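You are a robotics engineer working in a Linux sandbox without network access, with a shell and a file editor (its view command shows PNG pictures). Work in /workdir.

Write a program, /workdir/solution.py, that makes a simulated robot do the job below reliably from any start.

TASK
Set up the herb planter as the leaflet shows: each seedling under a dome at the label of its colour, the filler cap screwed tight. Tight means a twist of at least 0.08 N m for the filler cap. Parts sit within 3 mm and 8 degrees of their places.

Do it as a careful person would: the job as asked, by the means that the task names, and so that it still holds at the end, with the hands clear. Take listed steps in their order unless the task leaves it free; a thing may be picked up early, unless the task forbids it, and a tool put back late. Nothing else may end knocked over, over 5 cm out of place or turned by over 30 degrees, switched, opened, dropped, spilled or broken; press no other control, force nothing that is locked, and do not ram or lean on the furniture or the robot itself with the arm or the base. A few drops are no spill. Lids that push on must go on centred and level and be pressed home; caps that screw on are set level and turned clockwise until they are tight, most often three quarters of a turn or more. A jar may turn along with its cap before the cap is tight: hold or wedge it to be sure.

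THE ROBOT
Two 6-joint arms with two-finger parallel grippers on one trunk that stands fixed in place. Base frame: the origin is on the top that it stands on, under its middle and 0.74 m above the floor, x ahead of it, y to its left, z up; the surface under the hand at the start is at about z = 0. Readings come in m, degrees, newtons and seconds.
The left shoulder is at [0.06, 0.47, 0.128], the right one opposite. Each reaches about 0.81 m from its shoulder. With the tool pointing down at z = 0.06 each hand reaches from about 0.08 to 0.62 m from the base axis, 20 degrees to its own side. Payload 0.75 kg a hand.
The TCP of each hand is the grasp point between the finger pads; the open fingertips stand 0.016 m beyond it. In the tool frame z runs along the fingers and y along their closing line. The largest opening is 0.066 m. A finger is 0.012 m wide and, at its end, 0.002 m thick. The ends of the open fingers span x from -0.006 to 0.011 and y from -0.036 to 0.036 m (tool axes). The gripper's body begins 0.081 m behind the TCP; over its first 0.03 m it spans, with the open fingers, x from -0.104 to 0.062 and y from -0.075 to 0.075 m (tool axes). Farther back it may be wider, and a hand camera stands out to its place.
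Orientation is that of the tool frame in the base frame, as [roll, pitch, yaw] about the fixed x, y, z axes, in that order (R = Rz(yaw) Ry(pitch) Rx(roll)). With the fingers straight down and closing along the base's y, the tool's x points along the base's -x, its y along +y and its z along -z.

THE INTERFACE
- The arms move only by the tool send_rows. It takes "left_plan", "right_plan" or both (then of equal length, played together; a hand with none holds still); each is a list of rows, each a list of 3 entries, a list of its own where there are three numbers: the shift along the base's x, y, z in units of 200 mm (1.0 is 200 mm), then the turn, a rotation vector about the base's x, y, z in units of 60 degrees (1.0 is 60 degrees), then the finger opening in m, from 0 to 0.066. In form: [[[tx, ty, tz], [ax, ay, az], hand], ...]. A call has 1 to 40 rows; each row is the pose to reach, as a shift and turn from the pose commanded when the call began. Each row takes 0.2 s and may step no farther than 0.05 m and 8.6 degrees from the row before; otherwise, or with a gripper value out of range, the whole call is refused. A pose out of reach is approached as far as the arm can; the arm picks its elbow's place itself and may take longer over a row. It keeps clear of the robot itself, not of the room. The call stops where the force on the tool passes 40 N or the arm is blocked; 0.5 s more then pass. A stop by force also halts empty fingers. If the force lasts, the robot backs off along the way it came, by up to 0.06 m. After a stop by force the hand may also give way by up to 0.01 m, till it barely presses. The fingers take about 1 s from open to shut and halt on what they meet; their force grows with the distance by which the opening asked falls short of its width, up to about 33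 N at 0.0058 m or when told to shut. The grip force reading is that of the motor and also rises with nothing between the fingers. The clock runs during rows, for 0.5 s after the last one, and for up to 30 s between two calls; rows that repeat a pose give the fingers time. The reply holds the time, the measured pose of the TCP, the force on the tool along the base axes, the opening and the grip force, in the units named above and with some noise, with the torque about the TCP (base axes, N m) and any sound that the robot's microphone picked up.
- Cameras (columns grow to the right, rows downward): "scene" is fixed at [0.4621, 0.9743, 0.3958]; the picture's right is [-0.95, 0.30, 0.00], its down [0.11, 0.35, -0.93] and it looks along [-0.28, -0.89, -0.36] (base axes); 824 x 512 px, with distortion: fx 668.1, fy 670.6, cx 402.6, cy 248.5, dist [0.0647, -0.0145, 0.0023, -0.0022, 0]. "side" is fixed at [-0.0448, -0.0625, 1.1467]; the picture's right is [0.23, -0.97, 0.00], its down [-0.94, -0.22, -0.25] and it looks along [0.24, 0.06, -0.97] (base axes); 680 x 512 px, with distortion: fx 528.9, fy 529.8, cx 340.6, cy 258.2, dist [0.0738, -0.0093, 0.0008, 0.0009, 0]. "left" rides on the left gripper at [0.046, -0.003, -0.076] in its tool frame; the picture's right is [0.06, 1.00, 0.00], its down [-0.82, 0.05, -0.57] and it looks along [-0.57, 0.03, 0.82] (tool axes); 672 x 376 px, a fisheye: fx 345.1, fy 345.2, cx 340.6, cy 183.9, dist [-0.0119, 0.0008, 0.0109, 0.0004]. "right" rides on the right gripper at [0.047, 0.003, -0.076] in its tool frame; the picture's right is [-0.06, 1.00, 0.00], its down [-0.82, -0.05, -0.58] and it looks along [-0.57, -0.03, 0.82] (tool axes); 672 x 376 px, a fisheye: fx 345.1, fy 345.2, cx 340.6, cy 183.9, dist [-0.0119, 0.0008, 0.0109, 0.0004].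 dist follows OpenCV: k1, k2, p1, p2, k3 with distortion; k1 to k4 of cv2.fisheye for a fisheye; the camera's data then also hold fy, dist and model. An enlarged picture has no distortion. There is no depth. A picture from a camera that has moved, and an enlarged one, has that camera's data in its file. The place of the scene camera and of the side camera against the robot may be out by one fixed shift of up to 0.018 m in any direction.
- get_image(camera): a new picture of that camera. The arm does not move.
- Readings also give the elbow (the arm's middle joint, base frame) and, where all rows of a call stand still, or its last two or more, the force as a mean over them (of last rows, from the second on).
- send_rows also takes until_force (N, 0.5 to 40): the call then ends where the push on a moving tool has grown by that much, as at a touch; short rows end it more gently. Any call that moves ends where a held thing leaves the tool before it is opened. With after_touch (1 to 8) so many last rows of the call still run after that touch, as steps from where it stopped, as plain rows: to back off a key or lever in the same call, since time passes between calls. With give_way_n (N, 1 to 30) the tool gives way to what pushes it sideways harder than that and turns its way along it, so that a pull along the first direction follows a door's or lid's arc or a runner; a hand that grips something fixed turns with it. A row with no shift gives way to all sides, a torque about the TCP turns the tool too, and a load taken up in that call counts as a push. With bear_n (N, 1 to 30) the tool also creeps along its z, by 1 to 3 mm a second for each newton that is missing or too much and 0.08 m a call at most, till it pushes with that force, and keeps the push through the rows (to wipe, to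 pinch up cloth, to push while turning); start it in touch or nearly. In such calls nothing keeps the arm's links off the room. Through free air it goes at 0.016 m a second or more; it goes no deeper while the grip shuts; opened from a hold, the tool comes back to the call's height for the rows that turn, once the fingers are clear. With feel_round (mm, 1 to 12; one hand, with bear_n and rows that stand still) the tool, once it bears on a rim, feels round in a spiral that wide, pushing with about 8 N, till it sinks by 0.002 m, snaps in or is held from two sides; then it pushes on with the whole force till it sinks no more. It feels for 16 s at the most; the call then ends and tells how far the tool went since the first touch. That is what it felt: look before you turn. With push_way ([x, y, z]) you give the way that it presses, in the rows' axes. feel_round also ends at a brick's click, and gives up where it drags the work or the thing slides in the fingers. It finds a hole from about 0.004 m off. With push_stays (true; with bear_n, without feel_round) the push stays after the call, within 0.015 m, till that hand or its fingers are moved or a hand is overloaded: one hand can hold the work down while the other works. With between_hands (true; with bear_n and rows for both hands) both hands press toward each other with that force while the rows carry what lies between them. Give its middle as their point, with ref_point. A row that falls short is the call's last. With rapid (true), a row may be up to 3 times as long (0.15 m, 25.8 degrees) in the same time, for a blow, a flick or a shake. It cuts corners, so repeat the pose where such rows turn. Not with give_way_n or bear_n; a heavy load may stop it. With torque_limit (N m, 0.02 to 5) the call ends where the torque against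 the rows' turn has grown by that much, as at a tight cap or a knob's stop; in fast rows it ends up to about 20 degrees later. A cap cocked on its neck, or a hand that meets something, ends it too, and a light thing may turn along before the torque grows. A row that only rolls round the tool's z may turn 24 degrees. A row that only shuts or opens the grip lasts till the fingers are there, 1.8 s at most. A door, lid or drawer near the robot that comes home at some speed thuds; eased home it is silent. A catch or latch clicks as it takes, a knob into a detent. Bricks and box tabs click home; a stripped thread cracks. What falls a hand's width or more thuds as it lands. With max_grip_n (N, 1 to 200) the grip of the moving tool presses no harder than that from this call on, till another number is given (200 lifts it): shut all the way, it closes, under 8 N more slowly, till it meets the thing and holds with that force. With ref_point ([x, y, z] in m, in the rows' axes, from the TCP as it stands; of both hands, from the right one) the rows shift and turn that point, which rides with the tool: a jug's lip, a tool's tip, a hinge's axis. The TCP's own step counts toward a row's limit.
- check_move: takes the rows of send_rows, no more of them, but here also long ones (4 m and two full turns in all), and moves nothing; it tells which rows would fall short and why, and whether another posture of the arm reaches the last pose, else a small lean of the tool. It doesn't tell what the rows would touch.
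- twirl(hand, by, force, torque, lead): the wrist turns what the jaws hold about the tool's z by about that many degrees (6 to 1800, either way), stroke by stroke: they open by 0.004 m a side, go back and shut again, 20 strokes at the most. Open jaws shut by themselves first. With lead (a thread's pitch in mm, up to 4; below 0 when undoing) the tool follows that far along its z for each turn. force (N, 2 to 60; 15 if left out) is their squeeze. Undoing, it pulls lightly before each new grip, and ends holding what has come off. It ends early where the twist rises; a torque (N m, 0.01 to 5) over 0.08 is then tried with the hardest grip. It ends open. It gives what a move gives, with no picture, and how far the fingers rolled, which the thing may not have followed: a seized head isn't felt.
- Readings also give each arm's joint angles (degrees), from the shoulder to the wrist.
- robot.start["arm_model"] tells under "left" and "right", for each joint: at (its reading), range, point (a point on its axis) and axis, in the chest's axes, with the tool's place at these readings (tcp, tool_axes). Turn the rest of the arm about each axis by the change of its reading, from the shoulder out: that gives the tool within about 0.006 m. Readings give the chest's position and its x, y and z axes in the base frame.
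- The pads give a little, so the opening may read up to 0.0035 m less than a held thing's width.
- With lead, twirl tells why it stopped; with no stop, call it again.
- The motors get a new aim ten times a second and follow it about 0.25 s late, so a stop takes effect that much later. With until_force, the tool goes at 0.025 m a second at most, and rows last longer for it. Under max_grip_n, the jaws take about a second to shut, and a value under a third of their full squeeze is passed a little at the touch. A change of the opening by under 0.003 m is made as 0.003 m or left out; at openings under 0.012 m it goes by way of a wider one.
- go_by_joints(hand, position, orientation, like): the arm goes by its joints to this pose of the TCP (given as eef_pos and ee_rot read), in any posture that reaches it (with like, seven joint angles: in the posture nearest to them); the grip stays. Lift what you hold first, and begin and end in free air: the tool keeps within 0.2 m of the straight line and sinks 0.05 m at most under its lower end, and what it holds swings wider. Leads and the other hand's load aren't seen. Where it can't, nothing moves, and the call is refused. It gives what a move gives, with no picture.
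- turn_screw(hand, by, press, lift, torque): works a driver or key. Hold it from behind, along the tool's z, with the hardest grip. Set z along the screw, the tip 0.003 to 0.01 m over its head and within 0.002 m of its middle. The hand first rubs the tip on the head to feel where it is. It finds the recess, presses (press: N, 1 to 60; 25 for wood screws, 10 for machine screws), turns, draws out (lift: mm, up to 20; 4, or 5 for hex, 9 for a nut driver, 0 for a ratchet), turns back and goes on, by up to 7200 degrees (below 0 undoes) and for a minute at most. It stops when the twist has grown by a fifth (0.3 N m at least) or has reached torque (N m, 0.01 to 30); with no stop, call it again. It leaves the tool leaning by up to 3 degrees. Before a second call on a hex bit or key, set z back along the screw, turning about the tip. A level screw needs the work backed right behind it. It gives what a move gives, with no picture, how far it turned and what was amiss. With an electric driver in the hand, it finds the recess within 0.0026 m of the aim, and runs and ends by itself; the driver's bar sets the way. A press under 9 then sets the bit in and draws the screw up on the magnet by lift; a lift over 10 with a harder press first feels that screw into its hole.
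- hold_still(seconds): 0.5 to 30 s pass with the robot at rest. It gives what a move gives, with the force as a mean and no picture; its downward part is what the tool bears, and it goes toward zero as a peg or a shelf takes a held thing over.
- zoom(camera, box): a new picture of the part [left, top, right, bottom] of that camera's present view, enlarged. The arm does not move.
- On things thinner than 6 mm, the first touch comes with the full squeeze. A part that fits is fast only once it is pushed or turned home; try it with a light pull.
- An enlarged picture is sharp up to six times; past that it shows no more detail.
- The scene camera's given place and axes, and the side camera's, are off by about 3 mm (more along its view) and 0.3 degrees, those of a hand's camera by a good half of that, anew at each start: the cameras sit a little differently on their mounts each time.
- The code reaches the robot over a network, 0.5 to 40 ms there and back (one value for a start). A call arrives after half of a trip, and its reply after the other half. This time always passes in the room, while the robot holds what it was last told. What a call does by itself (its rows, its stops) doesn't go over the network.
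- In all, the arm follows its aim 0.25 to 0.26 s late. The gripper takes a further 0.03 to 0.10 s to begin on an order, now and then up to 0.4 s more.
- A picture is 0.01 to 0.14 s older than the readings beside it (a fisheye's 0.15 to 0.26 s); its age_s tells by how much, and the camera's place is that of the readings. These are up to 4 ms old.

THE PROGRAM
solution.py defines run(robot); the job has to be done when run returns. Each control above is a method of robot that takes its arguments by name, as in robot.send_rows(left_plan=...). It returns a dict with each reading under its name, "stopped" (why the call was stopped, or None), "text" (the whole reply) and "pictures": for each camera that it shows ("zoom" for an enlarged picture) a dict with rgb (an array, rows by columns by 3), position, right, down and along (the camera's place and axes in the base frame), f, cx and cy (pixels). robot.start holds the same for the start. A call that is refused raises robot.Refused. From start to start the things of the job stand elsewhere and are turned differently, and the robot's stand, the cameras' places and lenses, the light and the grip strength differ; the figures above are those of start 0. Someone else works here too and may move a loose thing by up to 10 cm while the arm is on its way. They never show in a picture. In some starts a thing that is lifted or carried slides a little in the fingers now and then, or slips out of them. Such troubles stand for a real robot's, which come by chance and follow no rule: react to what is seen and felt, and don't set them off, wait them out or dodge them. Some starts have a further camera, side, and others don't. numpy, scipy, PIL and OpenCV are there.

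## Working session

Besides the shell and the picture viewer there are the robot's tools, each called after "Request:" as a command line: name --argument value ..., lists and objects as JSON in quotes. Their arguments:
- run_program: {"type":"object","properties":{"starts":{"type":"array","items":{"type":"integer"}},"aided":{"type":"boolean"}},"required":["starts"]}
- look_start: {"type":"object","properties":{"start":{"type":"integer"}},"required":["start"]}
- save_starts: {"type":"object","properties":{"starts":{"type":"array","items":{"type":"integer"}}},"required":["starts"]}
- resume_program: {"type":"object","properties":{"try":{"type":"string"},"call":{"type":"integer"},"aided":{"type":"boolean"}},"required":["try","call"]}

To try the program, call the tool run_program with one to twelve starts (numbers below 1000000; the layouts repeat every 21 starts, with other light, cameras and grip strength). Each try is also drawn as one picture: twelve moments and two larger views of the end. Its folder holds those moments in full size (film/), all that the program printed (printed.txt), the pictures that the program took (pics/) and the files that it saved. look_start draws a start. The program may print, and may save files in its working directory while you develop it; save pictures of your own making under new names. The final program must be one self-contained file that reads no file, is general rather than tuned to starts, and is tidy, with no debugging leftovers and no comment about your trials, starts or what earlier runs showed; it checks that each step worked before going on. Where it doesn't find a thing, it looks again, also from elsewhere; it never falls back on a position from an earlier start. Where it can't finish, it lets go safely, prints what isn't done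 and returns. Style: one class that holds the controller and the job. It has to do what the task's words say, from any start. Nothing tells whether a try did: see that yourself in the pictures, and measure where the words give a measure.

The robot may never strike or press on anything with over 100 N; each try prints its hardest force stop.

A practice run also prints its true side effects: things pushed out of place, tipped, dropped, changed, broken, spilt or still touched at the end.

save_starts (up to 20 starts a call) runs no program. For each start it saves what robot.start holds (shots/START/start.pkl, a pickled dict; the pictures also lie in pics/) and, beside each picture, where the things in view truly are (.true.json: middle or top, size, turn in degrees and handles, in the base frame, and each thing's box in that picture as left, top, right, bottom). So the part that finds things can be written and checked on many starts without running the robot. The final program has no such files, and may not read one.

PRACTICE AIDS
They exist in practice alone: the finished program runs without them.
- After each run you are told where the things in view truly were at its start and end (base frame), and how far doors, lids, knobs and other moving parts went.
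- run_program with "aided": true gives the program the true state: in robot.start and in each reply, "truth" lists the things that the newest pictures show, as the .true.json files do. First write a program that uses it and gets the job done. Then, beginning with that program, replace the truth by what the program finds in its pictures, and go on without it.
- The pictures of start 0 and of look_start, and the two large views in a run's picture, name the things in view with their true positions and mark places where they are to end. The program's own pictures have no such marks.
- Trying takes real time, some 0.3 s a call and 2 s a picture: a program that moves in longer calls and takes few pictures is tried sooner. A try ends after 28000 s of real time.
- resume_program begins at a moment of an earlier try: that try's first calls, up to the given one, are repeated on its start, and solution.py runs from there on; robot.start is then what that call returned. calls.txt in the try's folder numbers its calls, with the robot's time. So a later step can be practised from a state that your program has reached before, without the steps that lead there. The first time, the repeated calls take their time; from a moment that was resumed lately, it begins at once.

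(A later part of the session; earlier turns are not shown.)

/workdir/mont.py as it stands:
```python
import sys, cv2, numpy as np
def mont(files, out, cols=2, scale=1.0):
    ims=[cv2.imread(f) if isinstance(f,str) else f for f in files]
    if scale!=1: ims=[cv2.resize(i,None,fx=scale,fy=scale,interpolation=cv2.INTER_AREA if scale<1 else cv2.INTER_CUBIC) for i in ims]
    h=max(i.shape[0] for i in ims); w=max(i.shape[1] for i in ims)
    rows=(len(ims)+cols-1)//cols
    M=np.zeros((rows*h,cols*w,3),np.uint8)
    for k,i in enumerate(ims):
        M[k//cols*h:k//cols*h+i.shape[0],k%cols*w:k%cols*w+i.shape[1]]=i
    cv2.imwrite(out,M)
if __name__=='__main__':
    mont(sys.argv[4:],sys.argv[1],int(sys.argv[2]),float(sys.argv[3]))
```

```bash
cd /workdir && cat src/a_geom.py src/b_parts.py
```

```text
"""Sets up the herb planter, guided by the two hand cameras."""
import cv2
import numpy as np
from scipy.spatial import ConvexHull
from scipy.spatial.transform import Rotation

MM = 1e-3
DEG = np.pi / 180
UP = np.array([0.0, 0.0, 1.0])


# ------------------------------------------------------------------ geometry

def unit(v):
    v = np.asarray(v, float)
    return v / (np.linalg.norm(v, axis=-1, keepdims=True) + 1e-12)


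def skew(w):
    return np.array([[0, -w[2], w[1]], [w[2], 0, -w[0]], [-w[1], w[0], 0]], float)


def rot(w):
    """Rotation matrix of a rotation vector."""
    angle = np.sqrt(w[0] ** 2 + w[1] ** 2 + w[2] ** 2)
    if angle < 1e-12:
        return np.eye(3)
    k = skew(w) / angle
    return np.eye(3) + np.sin(angle) * k + (1 - np.cos(angle)) * k @ k


def rotvec(R):
    return Rotation.from_matrix(R).as_rotvec()


def frame(p=(0, 0, 0), R=None, yaw=0.0):
    T = np.eye(4)
    T[:3, :3] = rot(UP * yaw) if R is None else R
    T[:3, 3] = p
    return T


def inv(T):
    return frame(-T[:3, :3].T @ T[:3, 3], T[:3, :3].T)


def apply(T, points):
    return np.asarray(points, float) @ T[:3, :3].T + T[:3, 3]


def step(d):
    """Frame of a small motion (shift, rotation vector)."""
    return frame(d[:3], rot(d[3:]))


def motion(A, B):
    """The small motion, in A's axes, that takes frame A to frame B."""
    D = inv(A) @ B
    return np.r_[D[:3, 3], rotvec(D[:3, :3])]


def adjoint(T):
    """Maps a small motion of frame T from its own axes to those of its parent."""
    R = T[:3, :3]
    return np.block([[R, skew(T[:3, 3]) @ R], [np.zeros((3, 3)), R]])


def moved(T, shift):
    return frame(T[:3, 3] + shift, T[:3, :3])


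def heading(T):
    return np.arctan2(T[1, 0], T[0, 0])


def tilt(T):
    return np.arccos(np.clip(T[2, 2], -1, 1))


def wrap(angle, period=2 * np.pi):
    return (angle + period / 2) % period - period / 2


def tool_axes(yaw, lean=0.0):
    """Fingers down, the camera looking along yaw, the fingertips leaning that way by lean."""
    return rot(UP * yaw) @ rot([0, -lean, 0]) @ np.diag([-1.0, 1.0, -1.0])


def spread(shift, turn):
    """Covariance of a pose from its standard deviations in mm and degrees."""
    return np.diag(np.r_[np.broadcast_to(shift, 3) * MM, np.broadcast_to(turn, 3) * DEG] ** 2)


# ------------------------------------------------------------------ cameras

def project(lens, points):
    """Pixels of points given in the camera's axes."""
    x, y, z = points[..., 0], points[..., 1], points[..., 2]
    if lens.get("model") == "fisheye":
        r = np.hypot(x, y) + 1e-12
        a = np.arctan2(r, z)
        k, a2 = lens["dist"], np.minimum(a, 1.3) ** 2
        s = a * (1 + a2 * (k[0] + a2 * (k[1] + a2 * (k[2] + a2 * k[3])))) / r
        x, y = x * s, y * s
    else:
        z = np.maximum(z, 1e-3)
        x, y = x / z, y / z
        if lens.get("model") == "radial":
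            k1, k2, p1, p2, k3 = lens["dist"]
            r2 = np.minimum(x * x + y * y, 1.0)
            s = 1 + r2 * (k1 + r2 * (k2 + r2 * k3))
            x, y = (x * s + 2 * p1 * x * y + p2 * (r2 + 2 * x * x),
                    y * s + 2 * p2 * x * y + p1 * (r2 + 2 * y * y))
    return np.stack([lens["f"] * x + lens["cx"], lens.get("fy", lens["f"]) * y + lens["cy"]], -1)


def rays(lens, pixels):
    """Unit directions, in the camera's axes, of pixels."""
    pixels = np.asarray(pixels, float)
    scale = np.array([lens["f"], lens.get("fy", lens["f"])])
    xy = (pixels - [lens["cx"], lens["cy"]]) / scale
    for _ in range(5):
        r = np.linalg.norm(xy, axis=-1, keepdims=True) + 1e-12
        if lens.get("model") == "fisheye":
            d = np.concatenate([xy / r * np.sin(r), np.cos(r)], -1)
        else:
            d = unit(np.concatenate([xy, np.ones_like(r)], -1))
        xy = xy + (pixels - project(lens, d)) / scale
    return d


def camera_frame(picture):
    axes = np.array([picture["right"], picture["down"], picture["along"]], float).T
    return frame(picture["position"], Rotation.from_matrix(axes).as_matrix())


# ------------------------------------------------------------------ the parts' shapes (mm)

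def solid(points, colour, hides_own=True):
    """A convex piece, as planes; it hides what lies behind it and is an obstacle."""
    points = np.asarray(points, float) * MM
    planes = np.unique(ConvexHull(points).equations.round(6), axis=0)
    middle = (points.min(0) + points.max(0)) / 2
    return dict(planes=planes, colour=colour, hides_own=hides_own, middle=middle, points=points,
                radius=np.linalg.norm(points - middle, axis=1).max())


def block(x, y, z, colour, hides_own=True):
    return solid([(a, b, c) for a in x for b in y for c in z], colour, hides_own)


def drum(profile, colour, at=(0, 0), hides_own=True):
    turn = np.arange(16) * np.pi / 8
    return solid([(at[0] + r * np.cos(a), at[1] + r * np.sin(a), z) for r, z in profile for a in turn],
                 colour, hides_own)


def edge(points, tangent, face_a, face_b, spacing, crease=False):
    """Samples of an edge between two faces, each given as (normal, colour, width). The tangent runs with
    face a on its left. A crease shows by shading alone, face a being the brighter."""
    n = len(points)
    return dict(P=np.asarray(points, float) * MM, D=np.broadcast_to(unit(tangent), (n, 3)),
                A=np.broadcast_to(unit(face_a[0]), (n, 3)), B=np.broadcast_to(unit(face_b[0]), (n, 3)),
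                a=np.full(n, COLOUR_ID[face_a[1]]), b=np.full(n, COLOUR_ID[face_b[1]]),
                width_a=np.full(n, face_a[2] * MM), width_b=np.full(n, face_b[2] * MM),
                spacing=np.full(n, spacing * MM), crease=np.full(n, crease))


def line(start, end, face_a, face_b, spacing=1.5, trim=1.5, crease=False):
    start, end = np.array(start, float), np.array(end, float)
    length, tangent = np.linalg.norm(end - start), unit(end - start)
    along = np.linspace(trim, length - trim, max(2, int((length - 2 * trim) / spacing) + 1))
    return edge(start + along[:, None] * tangent, tangent, face_a, face_b, spacing, crease)


def sides(x, y):
    """Start, end and outward normal of a rectangle's sides, anticlockwise."""
    corners = np.array([(x[0], y[0], 0), (x[1], y[0], 0), (x[1], y[1], 0), (x[0], y[1], 0)], float)
    return [(p, q, unit(np.cross(q - p, UP))) for p, q in zip(corners, np.roll(corners, -1, 0))]


def box_edges(x, y, z, colour, bevel=0.0, crease=False, upright=True, **options):
    """The edges of a box; bevel sets them in where the box's own are rounded off."""
    x, y, z = [(lo + bevel, hi - bevel) for lo, hi in (x, y, z)]
    edges, height = [], z[1] - z[0]
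    for p, q, out in sides(x, y):
        edges.append(line(p + UP * z[1], q + UP * z[1], (UP, colour, 50), (out, colour, height), crease=crease, **options))
        edges.append(line(p + UP * z[0], q + UP * z[0], (out, colour, height), (-UP, colour, 50), **options))
        if upright:
            edges.append(line(p + UP * z[0], p + UP * z[1], (np.cross(out, UP), colour, 50), (out, colour, 50), **options))
    return edges


def lathe(profile, at=(0, 0), spacing=1.5, skip=(), creases=()):
    """Edges and flanks of a turned shape. Its profile (r, z, colour of the stretch that follows) runs
    up the outside and down the inside; skip and creases are indices of its points."""
    at = np.array([at[0], at[1], 0.0])
    stretch = [np.subtract(q[:2], p[:2]) for p, q in zip(profile, profile[1:])]
    edges, flanks = [], []
    for k, (r, z, colour) in enumerate(profile[:-1]):
        r1, z1 = profile[k + 1][:2]
        if z1 > z and colour != "none":
            flanks.append(dict(at=at * MM, ends=np.array([[r, z], [r1, z1]]) * MM, colour=COLOUR_ID[colour],
                               spacing=spacing * MM))
        if k == 0 or k in skip:
            continue
        turn = np.linspace(0, 2 * np.pi, int(2 * np.pi * r / spacing), endpoint=False)
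        out = np.stack([np.cos(turn), np.sin(turn), 0 * turn], 1)
        after, before = [(out * stretch[j][1] - UP * stretch[j][0], profile[j][2], np.linalg.norm(stretch[j]))
                         for j in (k, k - 1)]
        way, faces = (1, (after, before)) if stretch[k][1] >= 0 else (-1, (before, after))
        edges.append(edge(at + out * r + UP * z, way * np.cross(UP, out), *faces, spacing, k in creases))
    return edges, flanks


def shape(solids, edges=(), turned=()):
    edges = list(edges) + [e for ring, _ in turned for e in ring]
    points = np.vstack([s["points"] for s in solids])
    middle = (points.min(0) + points.max(0)) / 2
    return dict(solids=solids, flanks=[f for _, flanks in turned for f in flanks], middle=middle,
                radius=np.linalg.norm(points - middle, axis=1).max(),
                edges={key: np.concatenate([e[key] for e in edges]) for key in edges[0]} if edges else None)


# Colour as log red/green and log blue/green (mean, mean, spread, spread), then its range of brightness.
COLOURS = {
    "none": (9, 9, 1, 1, 0, 0),
    "table": (-0.13, -0.38, 0.07, 0.11, 25, 255),
    "white": (0.02, -0.12, 0.07, 0.10, 75, 255),
    "wood": (0.24, -0.62, 0.12, 0.22, 40, 255),
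    "black": (0.0, -0.08, 0.25, 0.28, 0, 58),
    "blue": (-0.8, 0.55, 0.55, 0.32, 20, 255),
    "red": (1.25, -0.2, 0.5, 0.35, 25, 255),
    "cork": (0.35, -0.45, 0.16, 0.2, 40, 255),
    "soil": (0.3, -0.25, 0.2, 0.2, 12, 125),
    "green": (-0.9, -0.65, 0.42, 0.35, 22, 255),
    "purple": (0.42, 0.5, 0.28, 0.33, 18, 255),
    "yellow": (0.22, -1.6, 0.16, 0.55, 30, 255),
    "steel": (0.0, -0.15, 0.09, 0.14, 35, 255),
    "glass": (-0.17, -0.18, 0.09, 0.09, 35, 255),
}
COLOUR_ID = {name: k for k, name in enumerate(COLOURS)}
HERBS = ("green", "purple", "yellow")
HOLES = ((-85, -12), (0, -12), (85, -12))
STEM_HOLE, NECK, SOCKET = (124.5, 39), (-127, 42), (0, 45)


def tank_shape():
    solids = [block((-150, 150), y, (0, 70), "white") for y in ((-65, -61), (61, 65))]
    solids += [block(x, (-65, 65), (0, 70), "white") for x in ((-150, -146), (146, 150))]
    solids += [block((-150, 150), (-65, 65), (0, 4), "white"), drum([(16, 4), (16, 34)], "white", STEM_HOLE)]
    return shape(solids, box_edges((-150, 150), (-65, 65), (0, 70), "white", 0.5, upright=False, spacing=3.0, trim=7))


def deck_shape(labels=()):
    solids = [block((-150, 150), (-65, 65), (6, 14), "wood", hides_own=False),
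              block((-17, 17), (32, 58), (14, 42), "white"), drum([(13, 14), (13, 24)], "white", NECK)]
    edges = box_edges((-150, 150), (-65, 65), (6, 14), "wood", crease=True, upright=False, spacing=2.5)
    edges += box_edges((-17, 17), (32, 58), (14, 42), "white", 0.2)
    for (x, _), herb in zip(HOLES, labels):
        edges += [line(p + 14 * UP, q + 14 * UP, (UP, herb, 15), (UP, "wood", 15), spacing=2.0)
                  for p, q, _ in sides((x - 26, x + 26), (-61, -46))]
    turned = [lathe([(40, 13.5, "wood"), (23.5, 13.5, "wood"), (23.5, 6, "none")], at, 2.0) for at in HOLES]
    turned.append(lathe([(20, 14, "wood"), (5.5, 14, "wood"), (5.5, 6, "none")], STEM_HOLE, 1.0, creases=(1,)))
    turned.append(lathe([(13, 14, "white"), (13, 23.5, "white"), (9, 23.5, "white"), (9, 14, "none")], NECK,
                        creases=(2,)))
    return shape(solids, edges, turned)


def float_shape():
    return shape([drum([(12, 0), (12, 18)], "cork"), drum([(4, 18), (4, 84), (2, 89)], "red")], [],
                 [lathe([(0, 0.3, "cork"), (11.8, 0.3, "cork"), (11.8, 17.7, "cork"), (4, 18, "red"), (4, 84, "red"),
                         (2, 89, "red"), (0, 89, "none")], spacing=1.0, skip=(4,))])


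def cap_shape():
    return shape([drum([(17, 0), (17, 16)], "blue")], [],
                 [lathe([(0, 0, "blue"), (16.8, 0, "blue"), (16.8, 15.5, "blue"), (0, 15.5, "none")], spacing=1.0)])


def cup_shape():
    solids = [drum([(17.3, 0), (21.7, 35)], "black"), drum([(29, 35), (29, 38)], "black"),
              drum([(25.3, 38), (25.3, 46), (24, 48)], "black")]
    profile = [(0, 0), (17.3, 0), (21.7, 35), (29, 35), (29, 38), (25.3, 38), (25.3, 46), (24, 48), (21, 48)]
    return shape(solids, [], [lathe([(r, z, "black") for r, z in profile])])


def seedling_shape(herb):
    solids = [drum([(14.5, 0), (19, 52)], "soil"), drum([(4, 52), (14, 66), (14, 73), (6, 79)], "none")]
    profile = [(0, 0, "soil"), (14.5, 0, "soil"), (17.9, 38, herb), (19.1, 51, "soil"), (19, 52, "soil"), (0, 52, "none")]
    return shape(solids, [], [lathe(profile, spacing=1.0)])


def dome_shape():
    glass = [(29, 0), (29, 40), (26.5, 49), (20, 55), (7, 58)]
    solids = [drum(glass, "glass", hides_own=False), drum([(7, 58), (7, 69)], "white")]
    return shape(solids, [], [lathe([(0, 0, "glass")] + [(r, z, "glass") for r, z in glass]),
                              lathe([(0, 57, "white"), (7, 57, "white"), (6.9, 68.5, "white"), (0, 68.5, "none")],
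                                    spacing=0.8)])


def post_shape():
    size = (-10, 10), (-6, 6), (0, 160)
    return shape([block(*size, "steel")], box_edges(*size, "steel", 0.1, trim=1.0))


def hood_shape():
    boxes = [(((-17, 17), (-13, 13), (0, 30)), 0.2), (((-12, 12), (-42, -13), (0, 14)), 0.4),
             (((-115, 115), (-72, -42), (0, 14)), 0.8)]
    return shape([block(*size, "white") for size, _ in boxes],
                 [e for size, bevel in boxes for e in box_edges(*size, "white", bevel, trim=1.5 + 2 * bevel)])


def holder_shape(size, colour):
    return shape([block(*size, colour)], box_edges(*size, colour, 0.2, spacing=2.0))


def finger_shape(side):
    """One finger, its inner tip edge in the plane y = 0 of the tool."""
    hull = [(x, side * y, z) for xs, ys, z in (((-4, 10), (0, 2), 16), ((-21, 24), (4, 23), -34),
                                               ((-22, 32), (5, 27), -46), ((-22, 32), (6, 27), -80))
            for x in xs for y in ys]
    return shape([solid(hull, "black", hides_own=False)])


SHAPES = {"tank": tank_shape(), "deck": deck_shape(), "float": float_shape(), "cap": cap_shape(), "cup": cup_shape(),
          "dome": dome_shape(), "post": post_shape(), "hood": hood_shape(),
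          "stand": holder_shape(((-35, 35), (-35, 35), (0, 28)), "wood"),
          "tray": holder_shape(((-110, 110), (-25, 25), (0, 24)), "black"),
          **{herb: seedling_shape(herb) for herb in HERBS}}
FINGERS = [finger_shape(1), finger_shape(-1)]
```

```bash
cd /workdir && cat src/c_vision.py exp/vtest.py exp/base.py solution.py
```

```text
# ------------------------------------------------------------------ seeing

TABLE_RGB = np.array([96.6, 110.0, 75.2])


def table_gain(rgb):
    """The gain for each channel that gives the table its nominal colour, or None without enough table."""
    pixels = cv2.blur(rgb, (5, 5))[::4, ::4].reshape(-1, 3).astype(float)
    red, blue = np.log((pixels[:, [0, 2]] + 2) / (pixels[:, [1]] + 2)).T
    table = (red < 0.02) & (red > -0.3) & (blue > -0.6) & (red + blue < -0.4) & (pixels[:, 1] > 45)
    return TABLE_RGB / np.median(pixels[table], axis=0) if table.mean() > 0.08 else None


def likeness(rgb, colour):
    """How well pixels match a colour (0 to 1); colour is an id, or ids that broadcast against them."""
    red0, blue0, red_spread, blue_spread, dark, bright = np.moveaxis(np.array(list(COLOURS.values()))[colour], -1, 0)
    log = np.log(rgb + 4)
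    d = ((log[..., 0] - log[..., 1] - red0) / red_spread) ** 2 + ((log[..., 2] - log[..., 1] - blue0) / blue_spread) ** 2
    level = rgb.max(-1)
    in_range = np.clip((level - dark) / (0.3 * dark + 1) + 0.5, 0, 1) * np.clip((bright - level) / (0.4 * bright + 1) + 0.5 + (bright > 250), 0, 1)
    return in_range / (1 + (d / 2) ** 2)


def colour_map(view, colour):
    if colour not in view["maps"]:
        view["maps"][colour] = likeness(cv2.GaussianBlur(view["rgb"], (0, 0), 0.8), colour).astype(np.float32)
    return view["maps"][colour]


def sample(image, pixels):
    pixels = pixels.astype(np.float32)
    return cv2.remap(image, pixels[..., 0], pixels[..., 1], cv2.INTER_LINEAR, borderMode=cv2.BORDER_REPLICATE)


def entry(piece, eye, points, margin):
    """Where the lines from eye through points enter a solid (1 at the point itself, inf for a miss)."""
    normals, offsets = piece["planes"][:, :3], piece["planes"][:, 3]
    height = normals @ eye + offsets - margin
    rate = (points - eye) @ normals.T
    t = -height / np.where(np.abs(rate) < 1e-12, 1e-12, rate)
    enter, leave = np.where(rate < 0, t, 0).max(1), np.where(rate >= 0, t, np.inf).min(1)
    return np.where(enter < leave, enter, np.inf)


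def contour(model, eye, focal):
    """The edge samples that face the eye: points, tangents, the colours on their left and right, and the
    length that each stands for, which is cut down where a thin face brings another edge close."""
    e = model["edges"]
    distance = np.linalg.norm(eye - e["P"], axis=1)
    front_a, front_b = [((eye - e["P"]) * e[normal]).sum(1) / distance for normal in "AB"]
    seen_a, seen_b = front_a * e["width_a"] * focal / distance, front_b * e["width_b"] * focal / distance
    convex = (np.cross(e["A"], e["B"]) * e["D"]).sum(1) > -1e-6
    a_only, b_only = convex & (seen_a > 0.5) & (seen_b <= 0.5), convex & (seen_b > 0.5) & (seen_a <= 0.5)
    both = (seen_a > 1) & (seen_b > 1) & ((e["a"] != e["b"]) | e["crease"])
    left, right = np.where(b_only, e["b"], e["a"]), np.where(both, e["b"], 0)
    narrowest = np.where(both, np.minimum(seen_a, seen_b), np.maximum(seen_a, seen_b))
    length = e["spacing"] * np.where((narrowest < 4) & (e["a"] != COLOUR_ID["black"]), 0.15, 1.0)
    keep = (a_only | b_only | both) & (left > 0)
    out = [[part[keep]] for part in (e["P"], np.where(b_only[:, None], -e["D"], e["D"]), left, right, length)]
    for flank in model["flanks"]:
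        (r0, z0), (r1, z1) = flank["ends"]
        slope, (x, y, z) = (r1 - r0) / (z1 - z0), eye - flank["at"]
        cosine = (r0 + slope * (z - z0)) / (np.hypot(x, y) + 1e-9)
        n = max(1, int(np.hypot(r1 - r0, z1 - z0) / flank["spacing"]))
        for side in (1, -1) if abs(cosine) < 0.97 else ():
            angle = np.arctan2(y, x) + side * np.arccos(cosine)
            ends = flank["at"] + np.outer([r0, r1], [np.cos(angle), np.sin(angle), 0]) + np.outer([z0, z1], UP)
            parts = (ends[0] + np.outer((np.arange(n) + 0.5) / n, ends[1] - ends[0]),
                     np.tile(side * unit(ends[1] - ends[0]), (n, 1)), np.full(n, flank["colour"]), np.zeros(n, int),
                     np.full(n, flank["spacing"]))
            for collected, part in zip(out, parts):
                collected.append(part)
    return [np.concatenate(part) for part in out]


def visible_edges(view, model, pose, others):
    """The model's edge samples that show in a view. pose and the others' poses are in the camera's axes."""
    eye = inv(pose)[:3, 3]
    P, D, inner, outer, spacing = contour(model, eye, view["lens"]["f"] / view["blur"])
    X = apply(pose, P)
    uv = project(view["lens"], X)
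    height, width = view["rgb"].shape[:2]
    keep = (X[:, 2] > 0.02) & (uv > 4).all(1) & (uv < [width - 5, height - 5]).all(1)
    P, D, inner, outer, spacing, X, uv = [a[keep] for a in (P, D, inner, outer, spacing, X, uv)]
    distance = np.linalg.norm(X, axis=1)
    outward = unit(np.cross(D, eye - P))
    beside = P + outward * (distance * 2.0 / view["lens"]["f"])[:, None]
    keep = np.ones(len(P), bool)
    for piece in model["solids"]:
        if piece["hides_own"]:
            keep &= entry(piece, eye, P, -0.5 * MM) > 1 - 1.0 * MM / distance
    behind, behind_colour = np.full(len(P), np.inf), np.zeros(len(P), int)
    for other, other_pose in [(model, pose)] + others:
        into = inv(other_pose) @ pose
        start, ends = apply(into, eye), apply(into, beside)
        sight = unit(ends - start)
        for piece in other["solids"]:
            to_piece = piece["middle"] - start
            near = np.flatnonzero(keep & (np.linalg.norm(np.cross(sight, to_piece), axis=1) < piece["radius"] + 3 * MM))
            if not len(near) or (other is model and not piece["hides_own"]):
                continue
            t = entry(piece, start, ends[near], 0.0)
            closer = t < behind[near]
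            behind[near[closer]], behind_colour[near[closer]] = t[closer], COLOUR_ID[piece["colour"]]
            if other is not model and piece["colour"] != "glass":
                keep[near] &= entry(piece, start, apply(into, P[near]), 1.0 * MM) > 1 - 4 * MM / distance[near]
    keep &= (outer > 0) | (behind_colour != inner)
    along = (project(view["lens"], apply(pose, P + D * 1e-4)) - uv) / 1e-4
    normal = unit(along)[:, ::-1] * [-1, 1]
    weight = np.minimum(np.linalg.norm(along, axis=1) * spacing / 4, 1.0)
    return dict(P=P[keep], normal=normal[keep], inner=inner[keep], outer=outer[keep], weight=weight[keep])


def linearise(lens, pose, P):
    """Pixels of a model's points and their change with a small motion of the model."""
    X = apply(pose, P)
    uv = project(lens, X)
    by_shift = np.stack([(project(lens, X + pose[:3, k] * 1e-5) - uv) / 1e-5 for k in range(3)], -1)
    return uv, np.concatenate([by_shift, np.cross(P[:, None, :], by_shift)], -1)


def rough_fit(view, edges, pose, cov, rng):
    """The motion within cov that best lays the edges on their colours, by a search that narrows."""
    pick = rng.permutation(np.flatnonzero(edges["inner"] != edges["outer"]))[:160]
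    uv, J = linearise(view["lens"], pose, edges["P"][pick])
    normal, inner = edges["normal"][pick], edges["inner"][pick]
    values, axes = np.linalg.eigh(cov)
    root = axes * np.sqrt(np.maximum(values, 0))
    reach = np.sqrt(((J @ root) ** 2).sum((1, 2)).mean())
    size = np.sqrt(uv.var(0).sum())
    best, scale = np.zeros(6), 1.2
    while reach * scale > 1.2:
        draws = best + rng.standard_normal((1200, 6)) * scale
        draws[0] = best
        at = uv + np.einsum("nij,kj->kni", J @ root, draws)
        gap = np.clip(reach * scale / 4, 1.5, max(1.5, size / 5))
        score = -0.004 * len(pick) * (draws ** 2).sum(1)
        for colour in np.unique(inner):
            k, image = inner == colour, colour_map(view, colour)
            score += (sample(image, at[:, k] - normal[k] * gap) - sample(image, at[:, k] + normal[k] * gap)).sum(1)
        best, scale = draws[np.argsort(-score)[:3]].mean(0) if scale < 1 else draws[score.argmax()], scale * 0.5
    return root @ best


def match_edges(view, edges, uv, reach):
    """For each sample, the offset along its normal of the best edge of its colours, and that edge's quality."""
    offsets = np.arange(-np.ceil(reach) - 3, np.ceil(reach) + 3.1, 0.5)
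    normal = edges["normal"]
    at = uv[:, None] + normal[:, None] * offsets[None, :, None]
    along = (normal[:, ::-1] * [1, -1])[:, None]
    rgb = (sample(view["rgb"], at) + sample(view["rgb"], at + along) + sample(view["rgb"], at - along)) / 3
    inner, outer = likeness(rgb, edges["inner"][:, None]), likeness(rgb, edges["outer"][:, None])
    change = np.linalg.norm(rgb[:, 4:] - rgb[:, :-4], axis=-1)[:, 3:-3]
    gate = np.maximum(inner[:, :-10] - inner[:, 10:], 0)
    gate *= np.where(edges["outer"][:, None] > 0, outer[:, 10:], 1)
    darker = 1 - rgb[:, 10:].sum(-1) / (rgb[:, :-10].sum(-1) + 1)
    gate = np.where((edges["outer"] == edges["inner"])[:, None], inner[:, :-10] * np.clip(4 * darker, 0, 1), gate)
    offsets = offsets[5:-5]
    peak = np.zeros_like(change, bool)
    peak[:, 1:-1] = (change[:, 1:-1] >= change[:, :-2]) & (change[:, 1:-1] > change[:, 2:])
    quality = peak * np.minimum(change / 18, 1) * np.minimum(gate * 2, 1)
    k = np.clip((quality * change ** 0.3 * np.exp(-0.5 * (offsets / reach) ** 2)).argmax(1), 1, len(offsets) - 2)
    n = np.arange(len(k))
    before, top, after = change[n, k - 1], change[n, k], change[n, k + 1]
    fine = np.clip(0.25 * (after - before) / np.maximum(2 * top - before - after, 1e-6), -0.5, 0.5)
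    return offsets[k] + fine, quality[n, k]


def fit(view, model, pose, cov, others=()):
    """Fits a model, expected at pose within cov, to a view. Returns the fitted motion, the picture's
    information about it (matrix and vector), the share of its edges that were found and their length."""
    others, d = list(others), np.zeros(6)
    edges = visible_edges(view, model, pose, others)
    if edges["weight"].sum() < 4:
        return None
    d = rough_fit(view, edges, pose, cov, np.random.default_rng(0))
    prior = np.linalg.inv(cov + spread(0.01, 0.01))
    blur = view["blur"]
    for reach in (6 * blur, 3 * blur, 1.8 * blur):
        edges = visible_edges(view, model, pose @ step(d), others)
        if edges["weight"].sum() < 4:
            return None
        uv, J = linearise(view["lens"], pose @ step(d), edges["P"])
        offset, quality = match_edges(view, edges, uv, reach)
        J = np.einsum("ni,nij->nj", edges["normal"], J)
        target = offset + J @ d
        for width in np.array([0.8, 0.6, 0.45, 0.4, 0.4]) * reach:
            w = edges["weight"] * quality / (1 + ((target - J @ d) / width) ** 2) ** 2 / (0.5 * blur) ** 2
            info, vector = (J.T * w) @ J, (J.T * w) @ target
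            d = np.linalg.solve(info + prior, vector)
    found = edges["weight"] * (quality > 0.25) * (np.abs(target - J @ d) < 1.2 * blur)
    return dict(d=d, info=info, vector=vector, share=found.sum() / edges["weight"].sum(), length=found.sum(),
                edges=edges, residual=target - J @ d, quality=quality)


import sys,pickle; sys.path.insert(0,'/workdir/exp'); sys.path.insert(0,'/workdir')
exec(''.join(open(f'/workdir/src/{f}.py').read() for f in ('a_geom','b_parts','c_vision')))
from mont import mont
np.set_printoptions(precision=2,suppress=True,linewidth=200,floatmode='fixed',sign=' ')
def mkview(p,gain=None):
    g=table_gain(p['rgb']); g=gain if g is None else g
    return dict(rgb=(p['rgb']*g).astype(np.float32),lens={k:v for k,v in p.items() if k!='rgb'},maps={},blur=1.0,gain=g)
def rT(d,h): return frame(d[h+'_eef_pos'],Rotation.from_euler('xyz',d[h+'_ee_rot'],degrees=True).as_matrix())
def tT(t): return frame([t['centre'][0],t['centre'][1],t['foot_top_z'][0]],yaw=t['yaw']*DEG)
def draw(im,view,pose,r,s=1):
    uv=project(view['lens'],apply(pose,r['edges']['P']))
    for u,q,e in zip(uv,r['quality'],r['residual']):
        c=(0,255,0) if q>.25 and abs(e)<1.2 else (0,0,255) if q>.25 else (255,0,255)
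        cv2.circle(im,tuple(int(x) for x in np.round(((u+.5)*s-.5)*8)),6,c,-1,shift=3)
def bgr(view,s=1): return cv2.resize(np.clip(view['rgb'][...,::-1]*1.2,0,255).astype(np.uint8),None,fx=s,fy=s,interpolation=cv2.INTER_CUBIC)
def fingers(cam,tool,g): return [(F,inv(cam)@tool@frame([0,s*g/2,0])) for F,s in zip(FINGERS,(1,-1))]
import numpy as np, cv2, pickle, time
from scipy.spatial.transform import Rotation as Rot
np.set_printoptions(precision=4,suppress=True,linewidth=200)
def down(yaw,lean=0.0):
    return Rot.from_euler('z',yaw,degrees=True).as_matrix()@Rot.from_euler('y',-lean,degrees=True).as_matrix()@np.diag([-1.,1,-1])
class B:
    def __init__(s,robot):
        s.r=robot; s.last=robot.start; s.log=[]; s.n=0
        s.cmd={h:s.pose(h) for h in('left','right')}; s.grip={'left':.066,'right':.066}
        s.truth=robot.start.get('truth')
        s.keep('start',robot.start)
    def keep(s,tag,r):
        d={k:v for k,v in r.items() if k!='pictures'}
        d['pictures']={c:dict(p) for c,p in r.get('pictures',{}).items()}
        d['tag']=tag; d['cmd']=dict(s.cmd); d['q']={h:s.last[h+'_joint angles'] for h in ('left','right')}
        s.log.append(d)
    def save(s): pickle.dump(s.log,open('log.pkl','wb'))
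    def pose(s,h):
        return np.array(s.last[h+'_eef_pos']),Rot.from_euler('xyz',s.last[h+'_ee_rot'],degrees=True).as_matrix()
    def go(s,h,p,R,grip=None,step=.04,hold=1,tag='go',**kw):
        p0,R0=s.cmd[h]; p=np.array(p,float)
        if grip is not None: s.grip[h]=grip
        d=p-p0; w=Rot.from_matrix(R@R0.T).as_rotvec(degrees=True)
        n=int(max(1,np.ceil(np.linalg.norm(d)/step),np.ceil(np.linalg.norm(w)/8)))
        rows=[[list(d*k/n/.2),list(w*k/n/60),s.grip[h]] for k in range(1,n+1)]
        rows+=[rows[-1]]*hold
        t=time.time()
        r=s.r.send_rows(**{h+'_plan':rows},**kw); s.last=r; s.cmd[h]=(p,R); s.keep(tag,r)
        q,Q=s.pose(h)
        print(tag,h,'t',r['t'],'err mm',((q-p)*1000).round(1),'deg',Rot.from_matrix(Q@R.T).as_rotvec(degrees=True).round(1),'F',r[h+'_contact_force'],r['stopped'],list(r['pictures']),'real %.1f'%(time.time()-t))
        return r
    def pic(s,c,tag='pic'):
        t=time.time(); r=s.r.get_image(camera=c); s.keep(tag,r); print('pic',c,'real %.1f'%(time.time()-t)); return r
    def zoom(s,c,box,tag='zoom'):
        r=s.r.zoom(camera=c,box=[int(b) for b in box]); s.keep(tag,r); return r
def proj(p,X):
    X=np.atleast_2d(X)-p['position']; c=X@np.array([p['right'],p['down'],p['along']]).T
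    fx=p['f']; fy=p.get('fy',fx); m=p.get('model')
    if m=='fisheye':
        r=np.hypot(c[:,0],c[:,1])+1e-12; th=np.arctan2(r,c[:,2]); k=p['dist']
        s=th*(1+k[0]*th**2+k[1]*th**4+k[2]*th**6+k[3]*th**8)/r; x=c[:,0]*s; y=c[:,1]*s
    else:
        x=c[:,0]/c[:,2]; y=c[:,1]/c[:,2]
        if m=='radial':
            k1,k2,p1,p2,k3=p['dist']; r2=x*x+y*y; s=1+k1*r2+k2*r2*r2+k3*r2**3
            x,y=x*s+2*p1*x*y+p2*(r2+2*x*x),y*s+p1*(r2+2*y*y)+2*p2*x*y
    return np.stack([fx*x+p['cx'],fy*y+p['cy']],1)
import numpy as np, cv2, pickle, time
from scipy.spatial.transform import Rotation as Rot
np.set_printoptions(precision=4,suppress=True,linewidth=200)
def down(yaw,lean=0.0):
    return Rot.from_euler('z',yaw,degrees=True).as_matrix()@Rot.from_euler('y',-lean,degrees=True).as_matrix()@np.diag([-1.,1,-1])
class B:
    def __init__(s,robot):
        s.r=robot; s.last=robot.start; s.log=[]; s.n=0
        s.cmd={h:s.pose(h) for h in('left','right')}; s.grip={'left':.066,'right':.066}
        s.truth=robot.start.get('truth')
        s.keep('start',robot.start)
    def keep(s,tag,r):
        d={k:v for k,v in r.items() if k!='pictures'}
        d['pictures']={c:dict(p) for c,p in r.get('pictures',{}).items()}
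        d['tag']=tag; d['cmd']=dict(s.cmd); d['q']={h:s.last[h+'_joint angles'] for h in ('left','right')}
        s.log.append(d)
    def save(s): pickle.dump(s.log,open('log.pkl','wb'))
    def pose(s,h):
        return np.array(s.last[h+'_eef_pos']),Rot.from_euler('xyz',s.last[h+'_ee_rot'],degrees=True).as_matrix()
    def go(s,h,p,R,grip=None,step=.04,hold=1,tag='go',**kw):
        p0,R0=s.cmd[h]; p=np.array(p,float)
        if grip is not None: s.grip[h]=grip
        d=p-p0; w=Rot.from_matrix(R@R0.T).as_rotvec(degrees=True)
        n=int(max(1,np.ceil(np.linalg.norm(d)/step),np.ceil(np.linalg.norm(w)/8)))
        rows=[[list(d*k/n/.2),list(w*k/n/60),s.grip[h]] for k in range(1,n+1)]
        rows+=[rows[-1]]*hold
        t=time.time()
        r=s.r.send_rows(**{h+'_plan':rows},**kw); s.last=r; s.cmd[h]=(p,R); s.keep(tag,r)
        q,Q=s.pose(h)
        print(tag,h,'t',r['t'],'err mm',((q-p)*1000).round(1),'deg',Rot.from_matrix(Q@R.T).as_rotvec(degrees=True).round(1),'F',r[h+'_contact_force'],r['stopped'],list(r['pictures']),'real %.1f'%(time.time()-t))
        return r
    def pic(s,c,tag='pic'):
        t=time.time(); r=s.r.get_image(camera=c); s.keep(tag,r); print('pic',c,'real %.1f'%(time.time()-t)); return r
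    def zoom(s,c,box,tag='zoom'):
        r=s.r.zoom(camera=c,box=[int(b) for b in box]); s.keep(tag,r); return r
def proj(p,X):
    X=np.atleast_2d(X)-p['position']; c=X@np.array([p['right'],p['down'],p['along']]).T
    fx=p['f']; fy=p.get('fy',fx); m=p.get('model')
    if m=='fisheye':
        r=np.hypot(c[:,0],c[:,1])+1e-12; th=np.arctan2(r,c[:,2]); k=p['dist']
        s=th*(1+k[0]*th**2+k[1]*th**4+k[2]*th**6+k[3]*th**8)/r; x=c[:,0]*s; y=c[:,1]*s
    else:
        x=c[:,0]/c[:,2]; y=c[:,1]/c[:,2]
        if m=='radial':
            k1,k2,p1,p2,k3=p['dist']; r2=x*x+y*y; s=1+k1*r2+k2*r2*r2+k3*r2**3
            x,y=x*s+2*p1*x*y+p2*(r2+2*x*x),y*s+p1*(r2+2*y*y)+2*p2*x*y
    return np.stack([fx*x+p['cx'],fy*y+p['cy']],1)
import numpy as np
from scipy.spatial.transform import Rotation as Rot
IDX=[0,1,3,4,5,6]
def rod(w):
    a=np.linalg.norm(w)
    if a<1e-12: return np.eye(3)
    k=w/a; K=np.array([[0,-k[2],k[1]],[k[2],0,-k[0]],[-k[1],k[0],0]])
    return np.eye(3)+np.sin(a)*K+(1-np.cos(a))*K@K
class Kin:
    def __init__(s,m,chest=(0,0,.128)):
        s.at=np.radians(m['at'])[IDX]; s.pt=np.array(m['point'])[IDX]+chest; s.ax=np.array(m['axis'])[IDX]; s.ax/=np.linalg.norm(s.ax,axis=1)[:,None]
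        s.tcp=np.array(m['tcp'])+chest; s.R=Rot.from_matrix(np.array(m['tool_axes']).T).as_matrix()
    def fk(s,q):
        R=np.eye(3); t=np.zeros(3); A=[];P=[]
        for a,p,d in zip(s.ax,s.pt,q-s.at):
            A.append(R@a); P.append(R@p+t); Q=rod(a*d); t=t+R@(p-Q@p); R=R@Q
        p=R@s.tcp+t; A=np.array(A); P=np.array(P)
        return p,R@s.R,np.vstack([np.cross(A,p-P).T,A.T])
    def ik(s,p,R,q):
        q=q.copy()
        for _ in range(30):
            p1,R1,J=s.fk(q); e=np.r_[p-p1,Rot.from_matrix(R@R1.T).as_rotvec()]
            q+=np.linalg.solve(J.T@J+1e-8*np.eye(6),J.T@e)
            if np.abs(e).max()<1e-7: break
        return q
def rpose(d,h): return np.array(d[h+'_eef_pos']),Rot.from_euler('xyz',d[h+'_ee_rot'],degrees=True).as_matrix()
import builtins
def run(robot):
    global print
    print=lambda *a,**k:None
    b=B(robot); rng=np.random.default_rng(1)
    b.go('right',[.3,-.5,.28],down(0)); b.go('left',[.3,.45,.28],down(0))
    seen={}
    for t in b.truth:
        n=t['name']
        if 'holder' in n or n in seen: continue
        seen[n]=1; c=np.array(t['centre']); a=np.radians(t['yaw']); Rz=rod(np.array([0,0,a]))
        pts=[c]
        if 'deck' in n: pts=[c+Rz@np.array(o) for o in ([-.11,.02,0],[0,.02,0],[.11,.02,0])]
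        if 'tank' in n: pts=[c+Rz@np.array([.12,.035,0])]
        if 'post' in n: pts=[c+[0,0,.04]]
        for c in pts:
            h='left' if c[1]>0 else 'right'; s=1 if h=='left' else -1; K=Kin(robot.start['arm_model'][h]); k=0; y0=rng.uniform(0,360)
            for tries in range(400):
                yaw=y0+k*120+rng.uniform(-1,1)*min(180,20+tries*2); yaw=(yaw+180)%360-180; lean=rng.uniform(-15,25); z=.21 if 'post' in n else .13 if 'tank' not in n else .15
                R=down(yaw,lean); cam=R@np.array([.046,0,-.076]); look=R@np.array([-.36,0,.93]); P=c-look/abs(look[2])*(z+cam[2]-c[2])-cam
                if P[0]>.5 or P[0]<.1 or P[1]<-.55 or np.hypot(P[0]-.06,P[1]-.47*s)<.2 or (P[0]>.42 and abs(yaw)<60 and abs(P[1])<.3): continue
                pp=[u for u in b.truth if u['name']=='lamp post'][0]['centre']
                if 'post' not in n and np.hypot(P[0]-pp[0],P[1]-pp[1])<.11: continue
                q=K.ik(P,R,np.radians(b.last[h+'_joint angles'])[IDX]); d=np.degrees(q)
                if np.linalg.norm(K.fk(q)[0]-P)>1e-4 or not(35<d[2]<150) or abs(d[5])>160 or not 25<d[4]<118: continue
                q0=np.radians(b.last[h+'_joint angles'])[IDX]; p0,R0=b.cmd[h]
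                b.go(h,[p0[0],p0[1],max(p0[2],.2)],R0,hold=0)
                pm,Rm,_=K.fk((q+q0)/2); b.go(h,[pm[0],pm[1],.21],Rm,hold=0); b.go(h,[P[0],P[1],max(P[2],.2)],R,hold=0)
                b.go(h,P,R,hold=2); r=b.pic(h,tag=n); u,v=proj(r['pictures'][h],c)[0]
                w=130; b.zoom(h,[max(0,u-w),max(0,v-w*.6),u+w,max(0,v-w*.6)+1.2*w],tag=n+' zoom'); k+=1
                if k==3: break
            p0,R0=b.cmd[h]; b.go(h,[p0[0],p0[1],max(p0[2],.2)],R0,hold=0)
            q0=np.radians(b.last[h+'_joint angles'])[IDX]; q=K.ik(np.array([.3,.45*s,.28]),down(0),np.radians(robot.start[h+'_joint angles'])[IDX]); pm,Rm,_=K.fk((q+q0)/2); b.go(h,[pm[0],pm[1],.25],Rm,hold=0)
            b.go(h,[.3,.45*s,.28],down(0),hold=0)
    b.save()
```

```bash
cd /workdir && python3 - <<'E'
import sys; sys.path.insert(0,'exp')
from vtest import *
L=pickle.load(open('runs/007_start0/log.pkl','rb'))
for t in L[0]['truth']: print({k:v for k,v in t.items() if k not in('box',)})
ims=[]
import os
for i,d in enumerate(L):
    if d['pictures'] and i>0:
        for c,p in d['pictures'].items():
            if 'zoom' in d['tag']:
                fn=f'tmp/z_{i:03d}.png'; cv2.imwrite(fn,p['rgb'][...,::-1]); ims.append(fn); 
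print(len(ims), p['rgb'].shape)
print([ (i,d['tag']) for i,d in enumerate(L) if d['pictures'] and 'zoom' not in d['tag']])
E
cat mont.py; cat exp/cal1.py exp/cal2.py
```

```text
{'name': 'planter tank', 'centre': [0.218, 0.074, 0.035], 'size': [0.3, 0.13, 0.07], 'yaw': -94.0, 'tilt': 0, 'foot_top_z': [0.0, 0.07]}
{'name': 'level float', 'centre': [0.525, -0.233, 0.045], 'size': [0.024, 0.024, 0.089], 'yaw': 39.0, 'tilt': 0, 'foot_top_z': [0.0, 0.089]}
{'name': 'planter deck', 'centre': [0.384, 0.065, 0.021], 'size': [0.3, 0.13, 0.042], 'yaw': -91.0, 'tilt': 0, 'foot_top_z': [0.0, 0.042]}
{'name': 'planting cup', 'centre': [0.071, 0.277, 0.024], 'size': [0.058, 0.058, 0.048], 'yaw': -131.0, 'tilt': 0, 'foot_top_z': [0.0, 0.048]}
{'name': 'basil seedling', 'centre': [0.31, 0.299, 0.044], 'size': [0.038, 0.038, 0.079], 'yaw': -90.0, 'tilt': 0, 'foot_top_z': [0.004, 0.083]}
{'name': 'seedling dome', 'centre': [0.275, -0.158, 0.035], 'size': [0.058, 0.058, 0.069], 'yaw': -106.0, 'tilt': 0, 'foot_top_z': [0.0, 0.069]}
{'name': 'planting cup', 'centre': [0.178, 0.311, 0.024], 'size': [0.058, 0.058, 0.048], 'yaw': 155.0, 'tilt': 0, 'foot_top_z': [0.0, 0.048]}
{'name': 'shiso seedling', 'centre': [0.328, 0.536, 0.04], 'size': [0.038, 0.038, 0.079], 'yaw': -144.0, 'tilt': 0, 'foot_top_z': [0.0, 0.079]}
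{'name': 'seedling dome', 'centre': [0.171, -0.136, 0.035], 'size': [0.058, 0.058, 0.069], 'yaw': -81.0, 'tilt': 0, 'foot_top_z': [0.0, 0.069]}
{'name': 'planting cup', 'centre': [0.217, 0.411, 0.024], 'size': [0.058, 0.058, 0.048], 'yaw': 12.0, 'tilt': 0, 'foot_top_z': [0.0, 0.048]}
{'name': 'chive seedling', 'centre': [0.31, 0.45, 0.044], 'size': [0.038, 0.038, 0.08], 'yaw': -136.0, 'tilt': 0, 'foot_top_z': [0.004, 0.084]}
{'name': 'seedling dome', 'centre': [0.051, -0.32, 0.035], 'size': [0.058, 0.058, 0.069], 'yaw': -74.0, 'tilt': 0, 'foot_top_z': [0.0, 0.069]}
{'name': 'lamp post', 'centre': [0.289, -0.376, 0.084], 'size': [0.02, 0.012, 0.16], 'yaw': -126.0, 'tilt': 0, 'foot_top_z': [0.004, 0.164]}
{'name': 'lamp hood', 'centre': [0.423, 0.374, 0.015], 'size': [0.23, 0.085, 0.03], 'yaw': -91.0, 'tilt': 0, 'foot_top_z': [0.0, 0.03]}
{'name': 'filler cap', 'centre': [0.367, -0.197, 0.008], 'size': [0.034, 0.034, 0.016], 'yaw': -136.0, 'tilt': 0, 'foot_top_z': [0.0, 0.016]}
{'name': 'post holder', 'centre': [0.289, -0.376, 0.014], 'size': [0.07, 0.07, 0.028], 'yaw': -126.0, 'tilt': 0, 'foot_top_z': [0.0, 0.028]}
36 (672, 672, 3)
[(0, 'start'), (7, 'planter tank'), (13, 'planter tank'), (19, 'planter tank'), (31, 'planter deck'), (37, 'planter deck'), (43, 'planter deck'), (52, 'planter deck'), (58, 'planter deck'), (64, 'planter deck'), (73, 'planter deck'), (79, 'planter deck'), (85, 'planter deck'), (94, 'planting cup'), (100, 'planting cup'), (106, 'planting cup'), (115, 'basil seedling'), (121, 'basil seedling'), (127, 'basil seedling'), (136, 'seedling dome'), (142, 'seedling dome'), (148, 'seedling dome'), (157, 'shiso seedling'), (163, 'shiso seedling'), (169, 'shiso seedling'), (178, 'chive seedling'), (184, 'chive seedling'), (190, 'chive seedling'), (199, 'lamp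 post'), (205, 'lamp post'), (211, 'lamp post'), (220, 'lamp hood'), (226, 'lamp hood'), (232, 'lamp hood'), (241, 'filler cap'), (247, 'filler cap'), (253, 'filler cap')]
import sys, cv2, numpy as np
def mont(files, out, cols=2, scale=1.0):
    ims=[cv2.imread(f) if isinstance(f,str) else f for f in files]
    if scale!=1: ims=[cv2.resize(i,None,fx=scale,fy=scale,interpolation=cv2.INTER_AREA if scale<1 else cv2.INTER_CUBIC) for i in ims]
    h=max(i.shape[0] for i in ims); w=max(i.shape[1] for i in ims)
    rows=(len(ims)+cols-1)//cols
    M=np.zeros((rows*h,cols*w,3),np.uint8)
    for k,i in enumerate(ims):
        M[k//cols*h:k//cols*h+i.shape[0],k%cols*w:k%cols*w+i.shape[1]]=i
    cv2.imwrite(out,M)
if __name__=='__main__':
    mont(sys.argv[4:],sys.argv[1],int(sys.argv[2]),float(sys.argv[3]))
exec(open('/workdir/exp/vtest.py').read())
import time
run=sys.argv[1]; L=pickle.load(open(run+'/log.pkl','rb')); T={t['name']:tT(t) for t in L[0]['truth']}
W={'deck':T['planter deck'],'tank':T['planter tank']}; ims=[]; out=[]; gain=np.ones(3); corr={'left':np.eye(4),'right':np.eye(4)}
for d in L:
    if 'left_eef_pos' in d: last=d
    if d['tag']!='cal': continue
    h=list(d['pictures'])[0]; v=mkview(d['pictures'][h],gain); gain=v['gain']; cam=camera_frame(v['lens']); tool=rT(last,h); fg=fingers(cam,tool,.066)
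    im=bgr(v); rec=dict(h=h,cam=cam,tool=tool,last=last); t0=time.time(); c=cam; C=spread(6,3)
    for n,o in (('deck','tank'),('tank','deck')):
        pose=inv(c)@W[n]; A=adjoint(inv(pose)); r=fit(v,SHAPES[n],pose,A@C@A.T,fg+[(SHAPES[o],inv(c)@W[o])])
        if r is None: continue
        r2=fit(v,SHAPES[n],pose@step(r['d']),A@spread(3,.7)@A.T,fg+[(SHAPES[o],pose@step(r['d'])@inv(W[n])@W[o])]); pose=pose@step(r['d']); r=r2
        pose=pose@step(r['d']); draw(im,v,pose,r); rec[n]=(pose,r['info'],r['share'],r['length'],r['edges'],r['residual'],r['quality'])
        if n=='deck': c=W[n]@inv(pose); C=spread(2,.6); m=motion(tool,c@inv(cam)@tool); print(h,m[:3]*1000,m[3:]/DEG,end=' ')
        print(n,'%.2f %d'%(r['share'],r['length']),end=' ')
    print('%.2f s'%(time.time()-t0)); ims.append(im); out.append(rec)
mont(ims[:6],'tmp/a.png',2); pickle.dump((W,out,L[0]['arm_model']),open(run+'/cal.pkl','wb'))
exec(open('/workdir/exp/vtest.py').read())
from kin import Kin,IDX
def solve(run,mode,verbose=False):
    W,out,am=pickle.load(open(run+'/cal.pkl','rb')); K={h:Kin(am[h]) for h in am}; W=dict(W)
    x=np.zeros(66); pri=np.r_[.3*MM,.3*MM,.3*DEG,.5*MM,.5*MM,.3*DEG,np.tile(np.r_[[3*DEG]*6,[2*MM]*3,[.2*DEG]*3,[1*DEG]*6,[.5*DEG]*6,[1*DEG]*6],2)]
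    data=[]
    for r in out:
        h=r['h']; q=K[h].ik(r['tool'][:3,3],r['tool'][:3,:3],np.radians(r['last'][h+'_joint angles'])[IDX]); p,R,J=K[h].fk(q)
        tau=J.T@np.r_[r['last'][h+'_contact_force'],r['last'][h+'_ft_torque']]
        Jw=J[2]+np.cross(J[3:].T,-R[:,2]*.13)[:,2]
        F=[np.ones(6),Jw/.3*('g' in mode),tau/3*('t' in mode),(q-np.radians([50,10,90,0,85,0]))*('s' in mode)]
        data.append((h,q,inv(r['tool'])@r['cam'],r,F))
    for it in range(6):
        A=np.diag(1/pri**2); b=-x/pri**2; chi=[]; E=[]
        for h,q,M,r,F in data:
            o=6+30*(h=='right'); y=x[o:o+30]; dq=y[:6]+F[1]*y[12:18]+F[2]*y[18:24]+F[3]*y[24:30]
            p,R,J=K[h].fk(q+dq); T=frame(p,R); cam=T@M@step(y[6:12]); Jt=np.vstack([R.T@J[:3],R.T@J[3:]])
            I=np.zeros((6,6)); v=np.zeros(6)
            for k,n in enumerate(('deck','tank')):
                if n not in r or r[n][2]<.7: continue
                Wn=W[n]@step(np.r_[x[3*k],x[3*k+1],0,0,0,x[3*k+2]]); e=motion(inv(cam)@Wn,r[n][0]); H=np.zeros((6,66))
                H[[0,1,5],[3*k,3*k+1,3*k+2]]=1; G=-adjoint(inv(Wn)@T); H[:,o+6:o+12]=-adjoint(inv(Wn)@cam)
                for f,a in zip(F,(0,12,18,24)): H[:,o+a:o+a+6]=G@Jt*f
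                L=r[n][1]*.1; L=L@np.linalg.inv(np.eye(6)+spread(.3,.1)@L); c=e@L@e; w=1/(1+c/(30 if it>1 else 1e4))
                A+=w*H.T@L@H; b+=w*H.T@L@e; chi.append(c); I+=G.T@L@G; v+=G.T@L@e
            e=np.linalg.solve(I+np.linalg.inv(spread(2,.5)),v); E.append(np.r_[R@e[:3]*1e3,R@e[3:]/DEG])
        x+=np.linalg.solve(A,b)
    E=np.array(E); print(run,mode,'chi median %.1f'%np.median(chi),'rms',np.sqrt((E**2).mean(0)),'mad',1.5*np.median(abs(E),0))
    for k,h in enumerate(('left','right')):
        y=x[6+30*k:][:30]; print('  ',h[0],'off',y[:6]/DEG,'mount',y[6:9]/MM,y[9:12]/DEG,*[(c,y[a:a+6]/DEG) for c,a in (('g',12),('t',18),('s',24)) if c in mode])
for run in ('runs/006_start0','runs/006_start12','runs/006_start8'):
    for mode in sys.argv[1].split(','): solve(run,mode)
```

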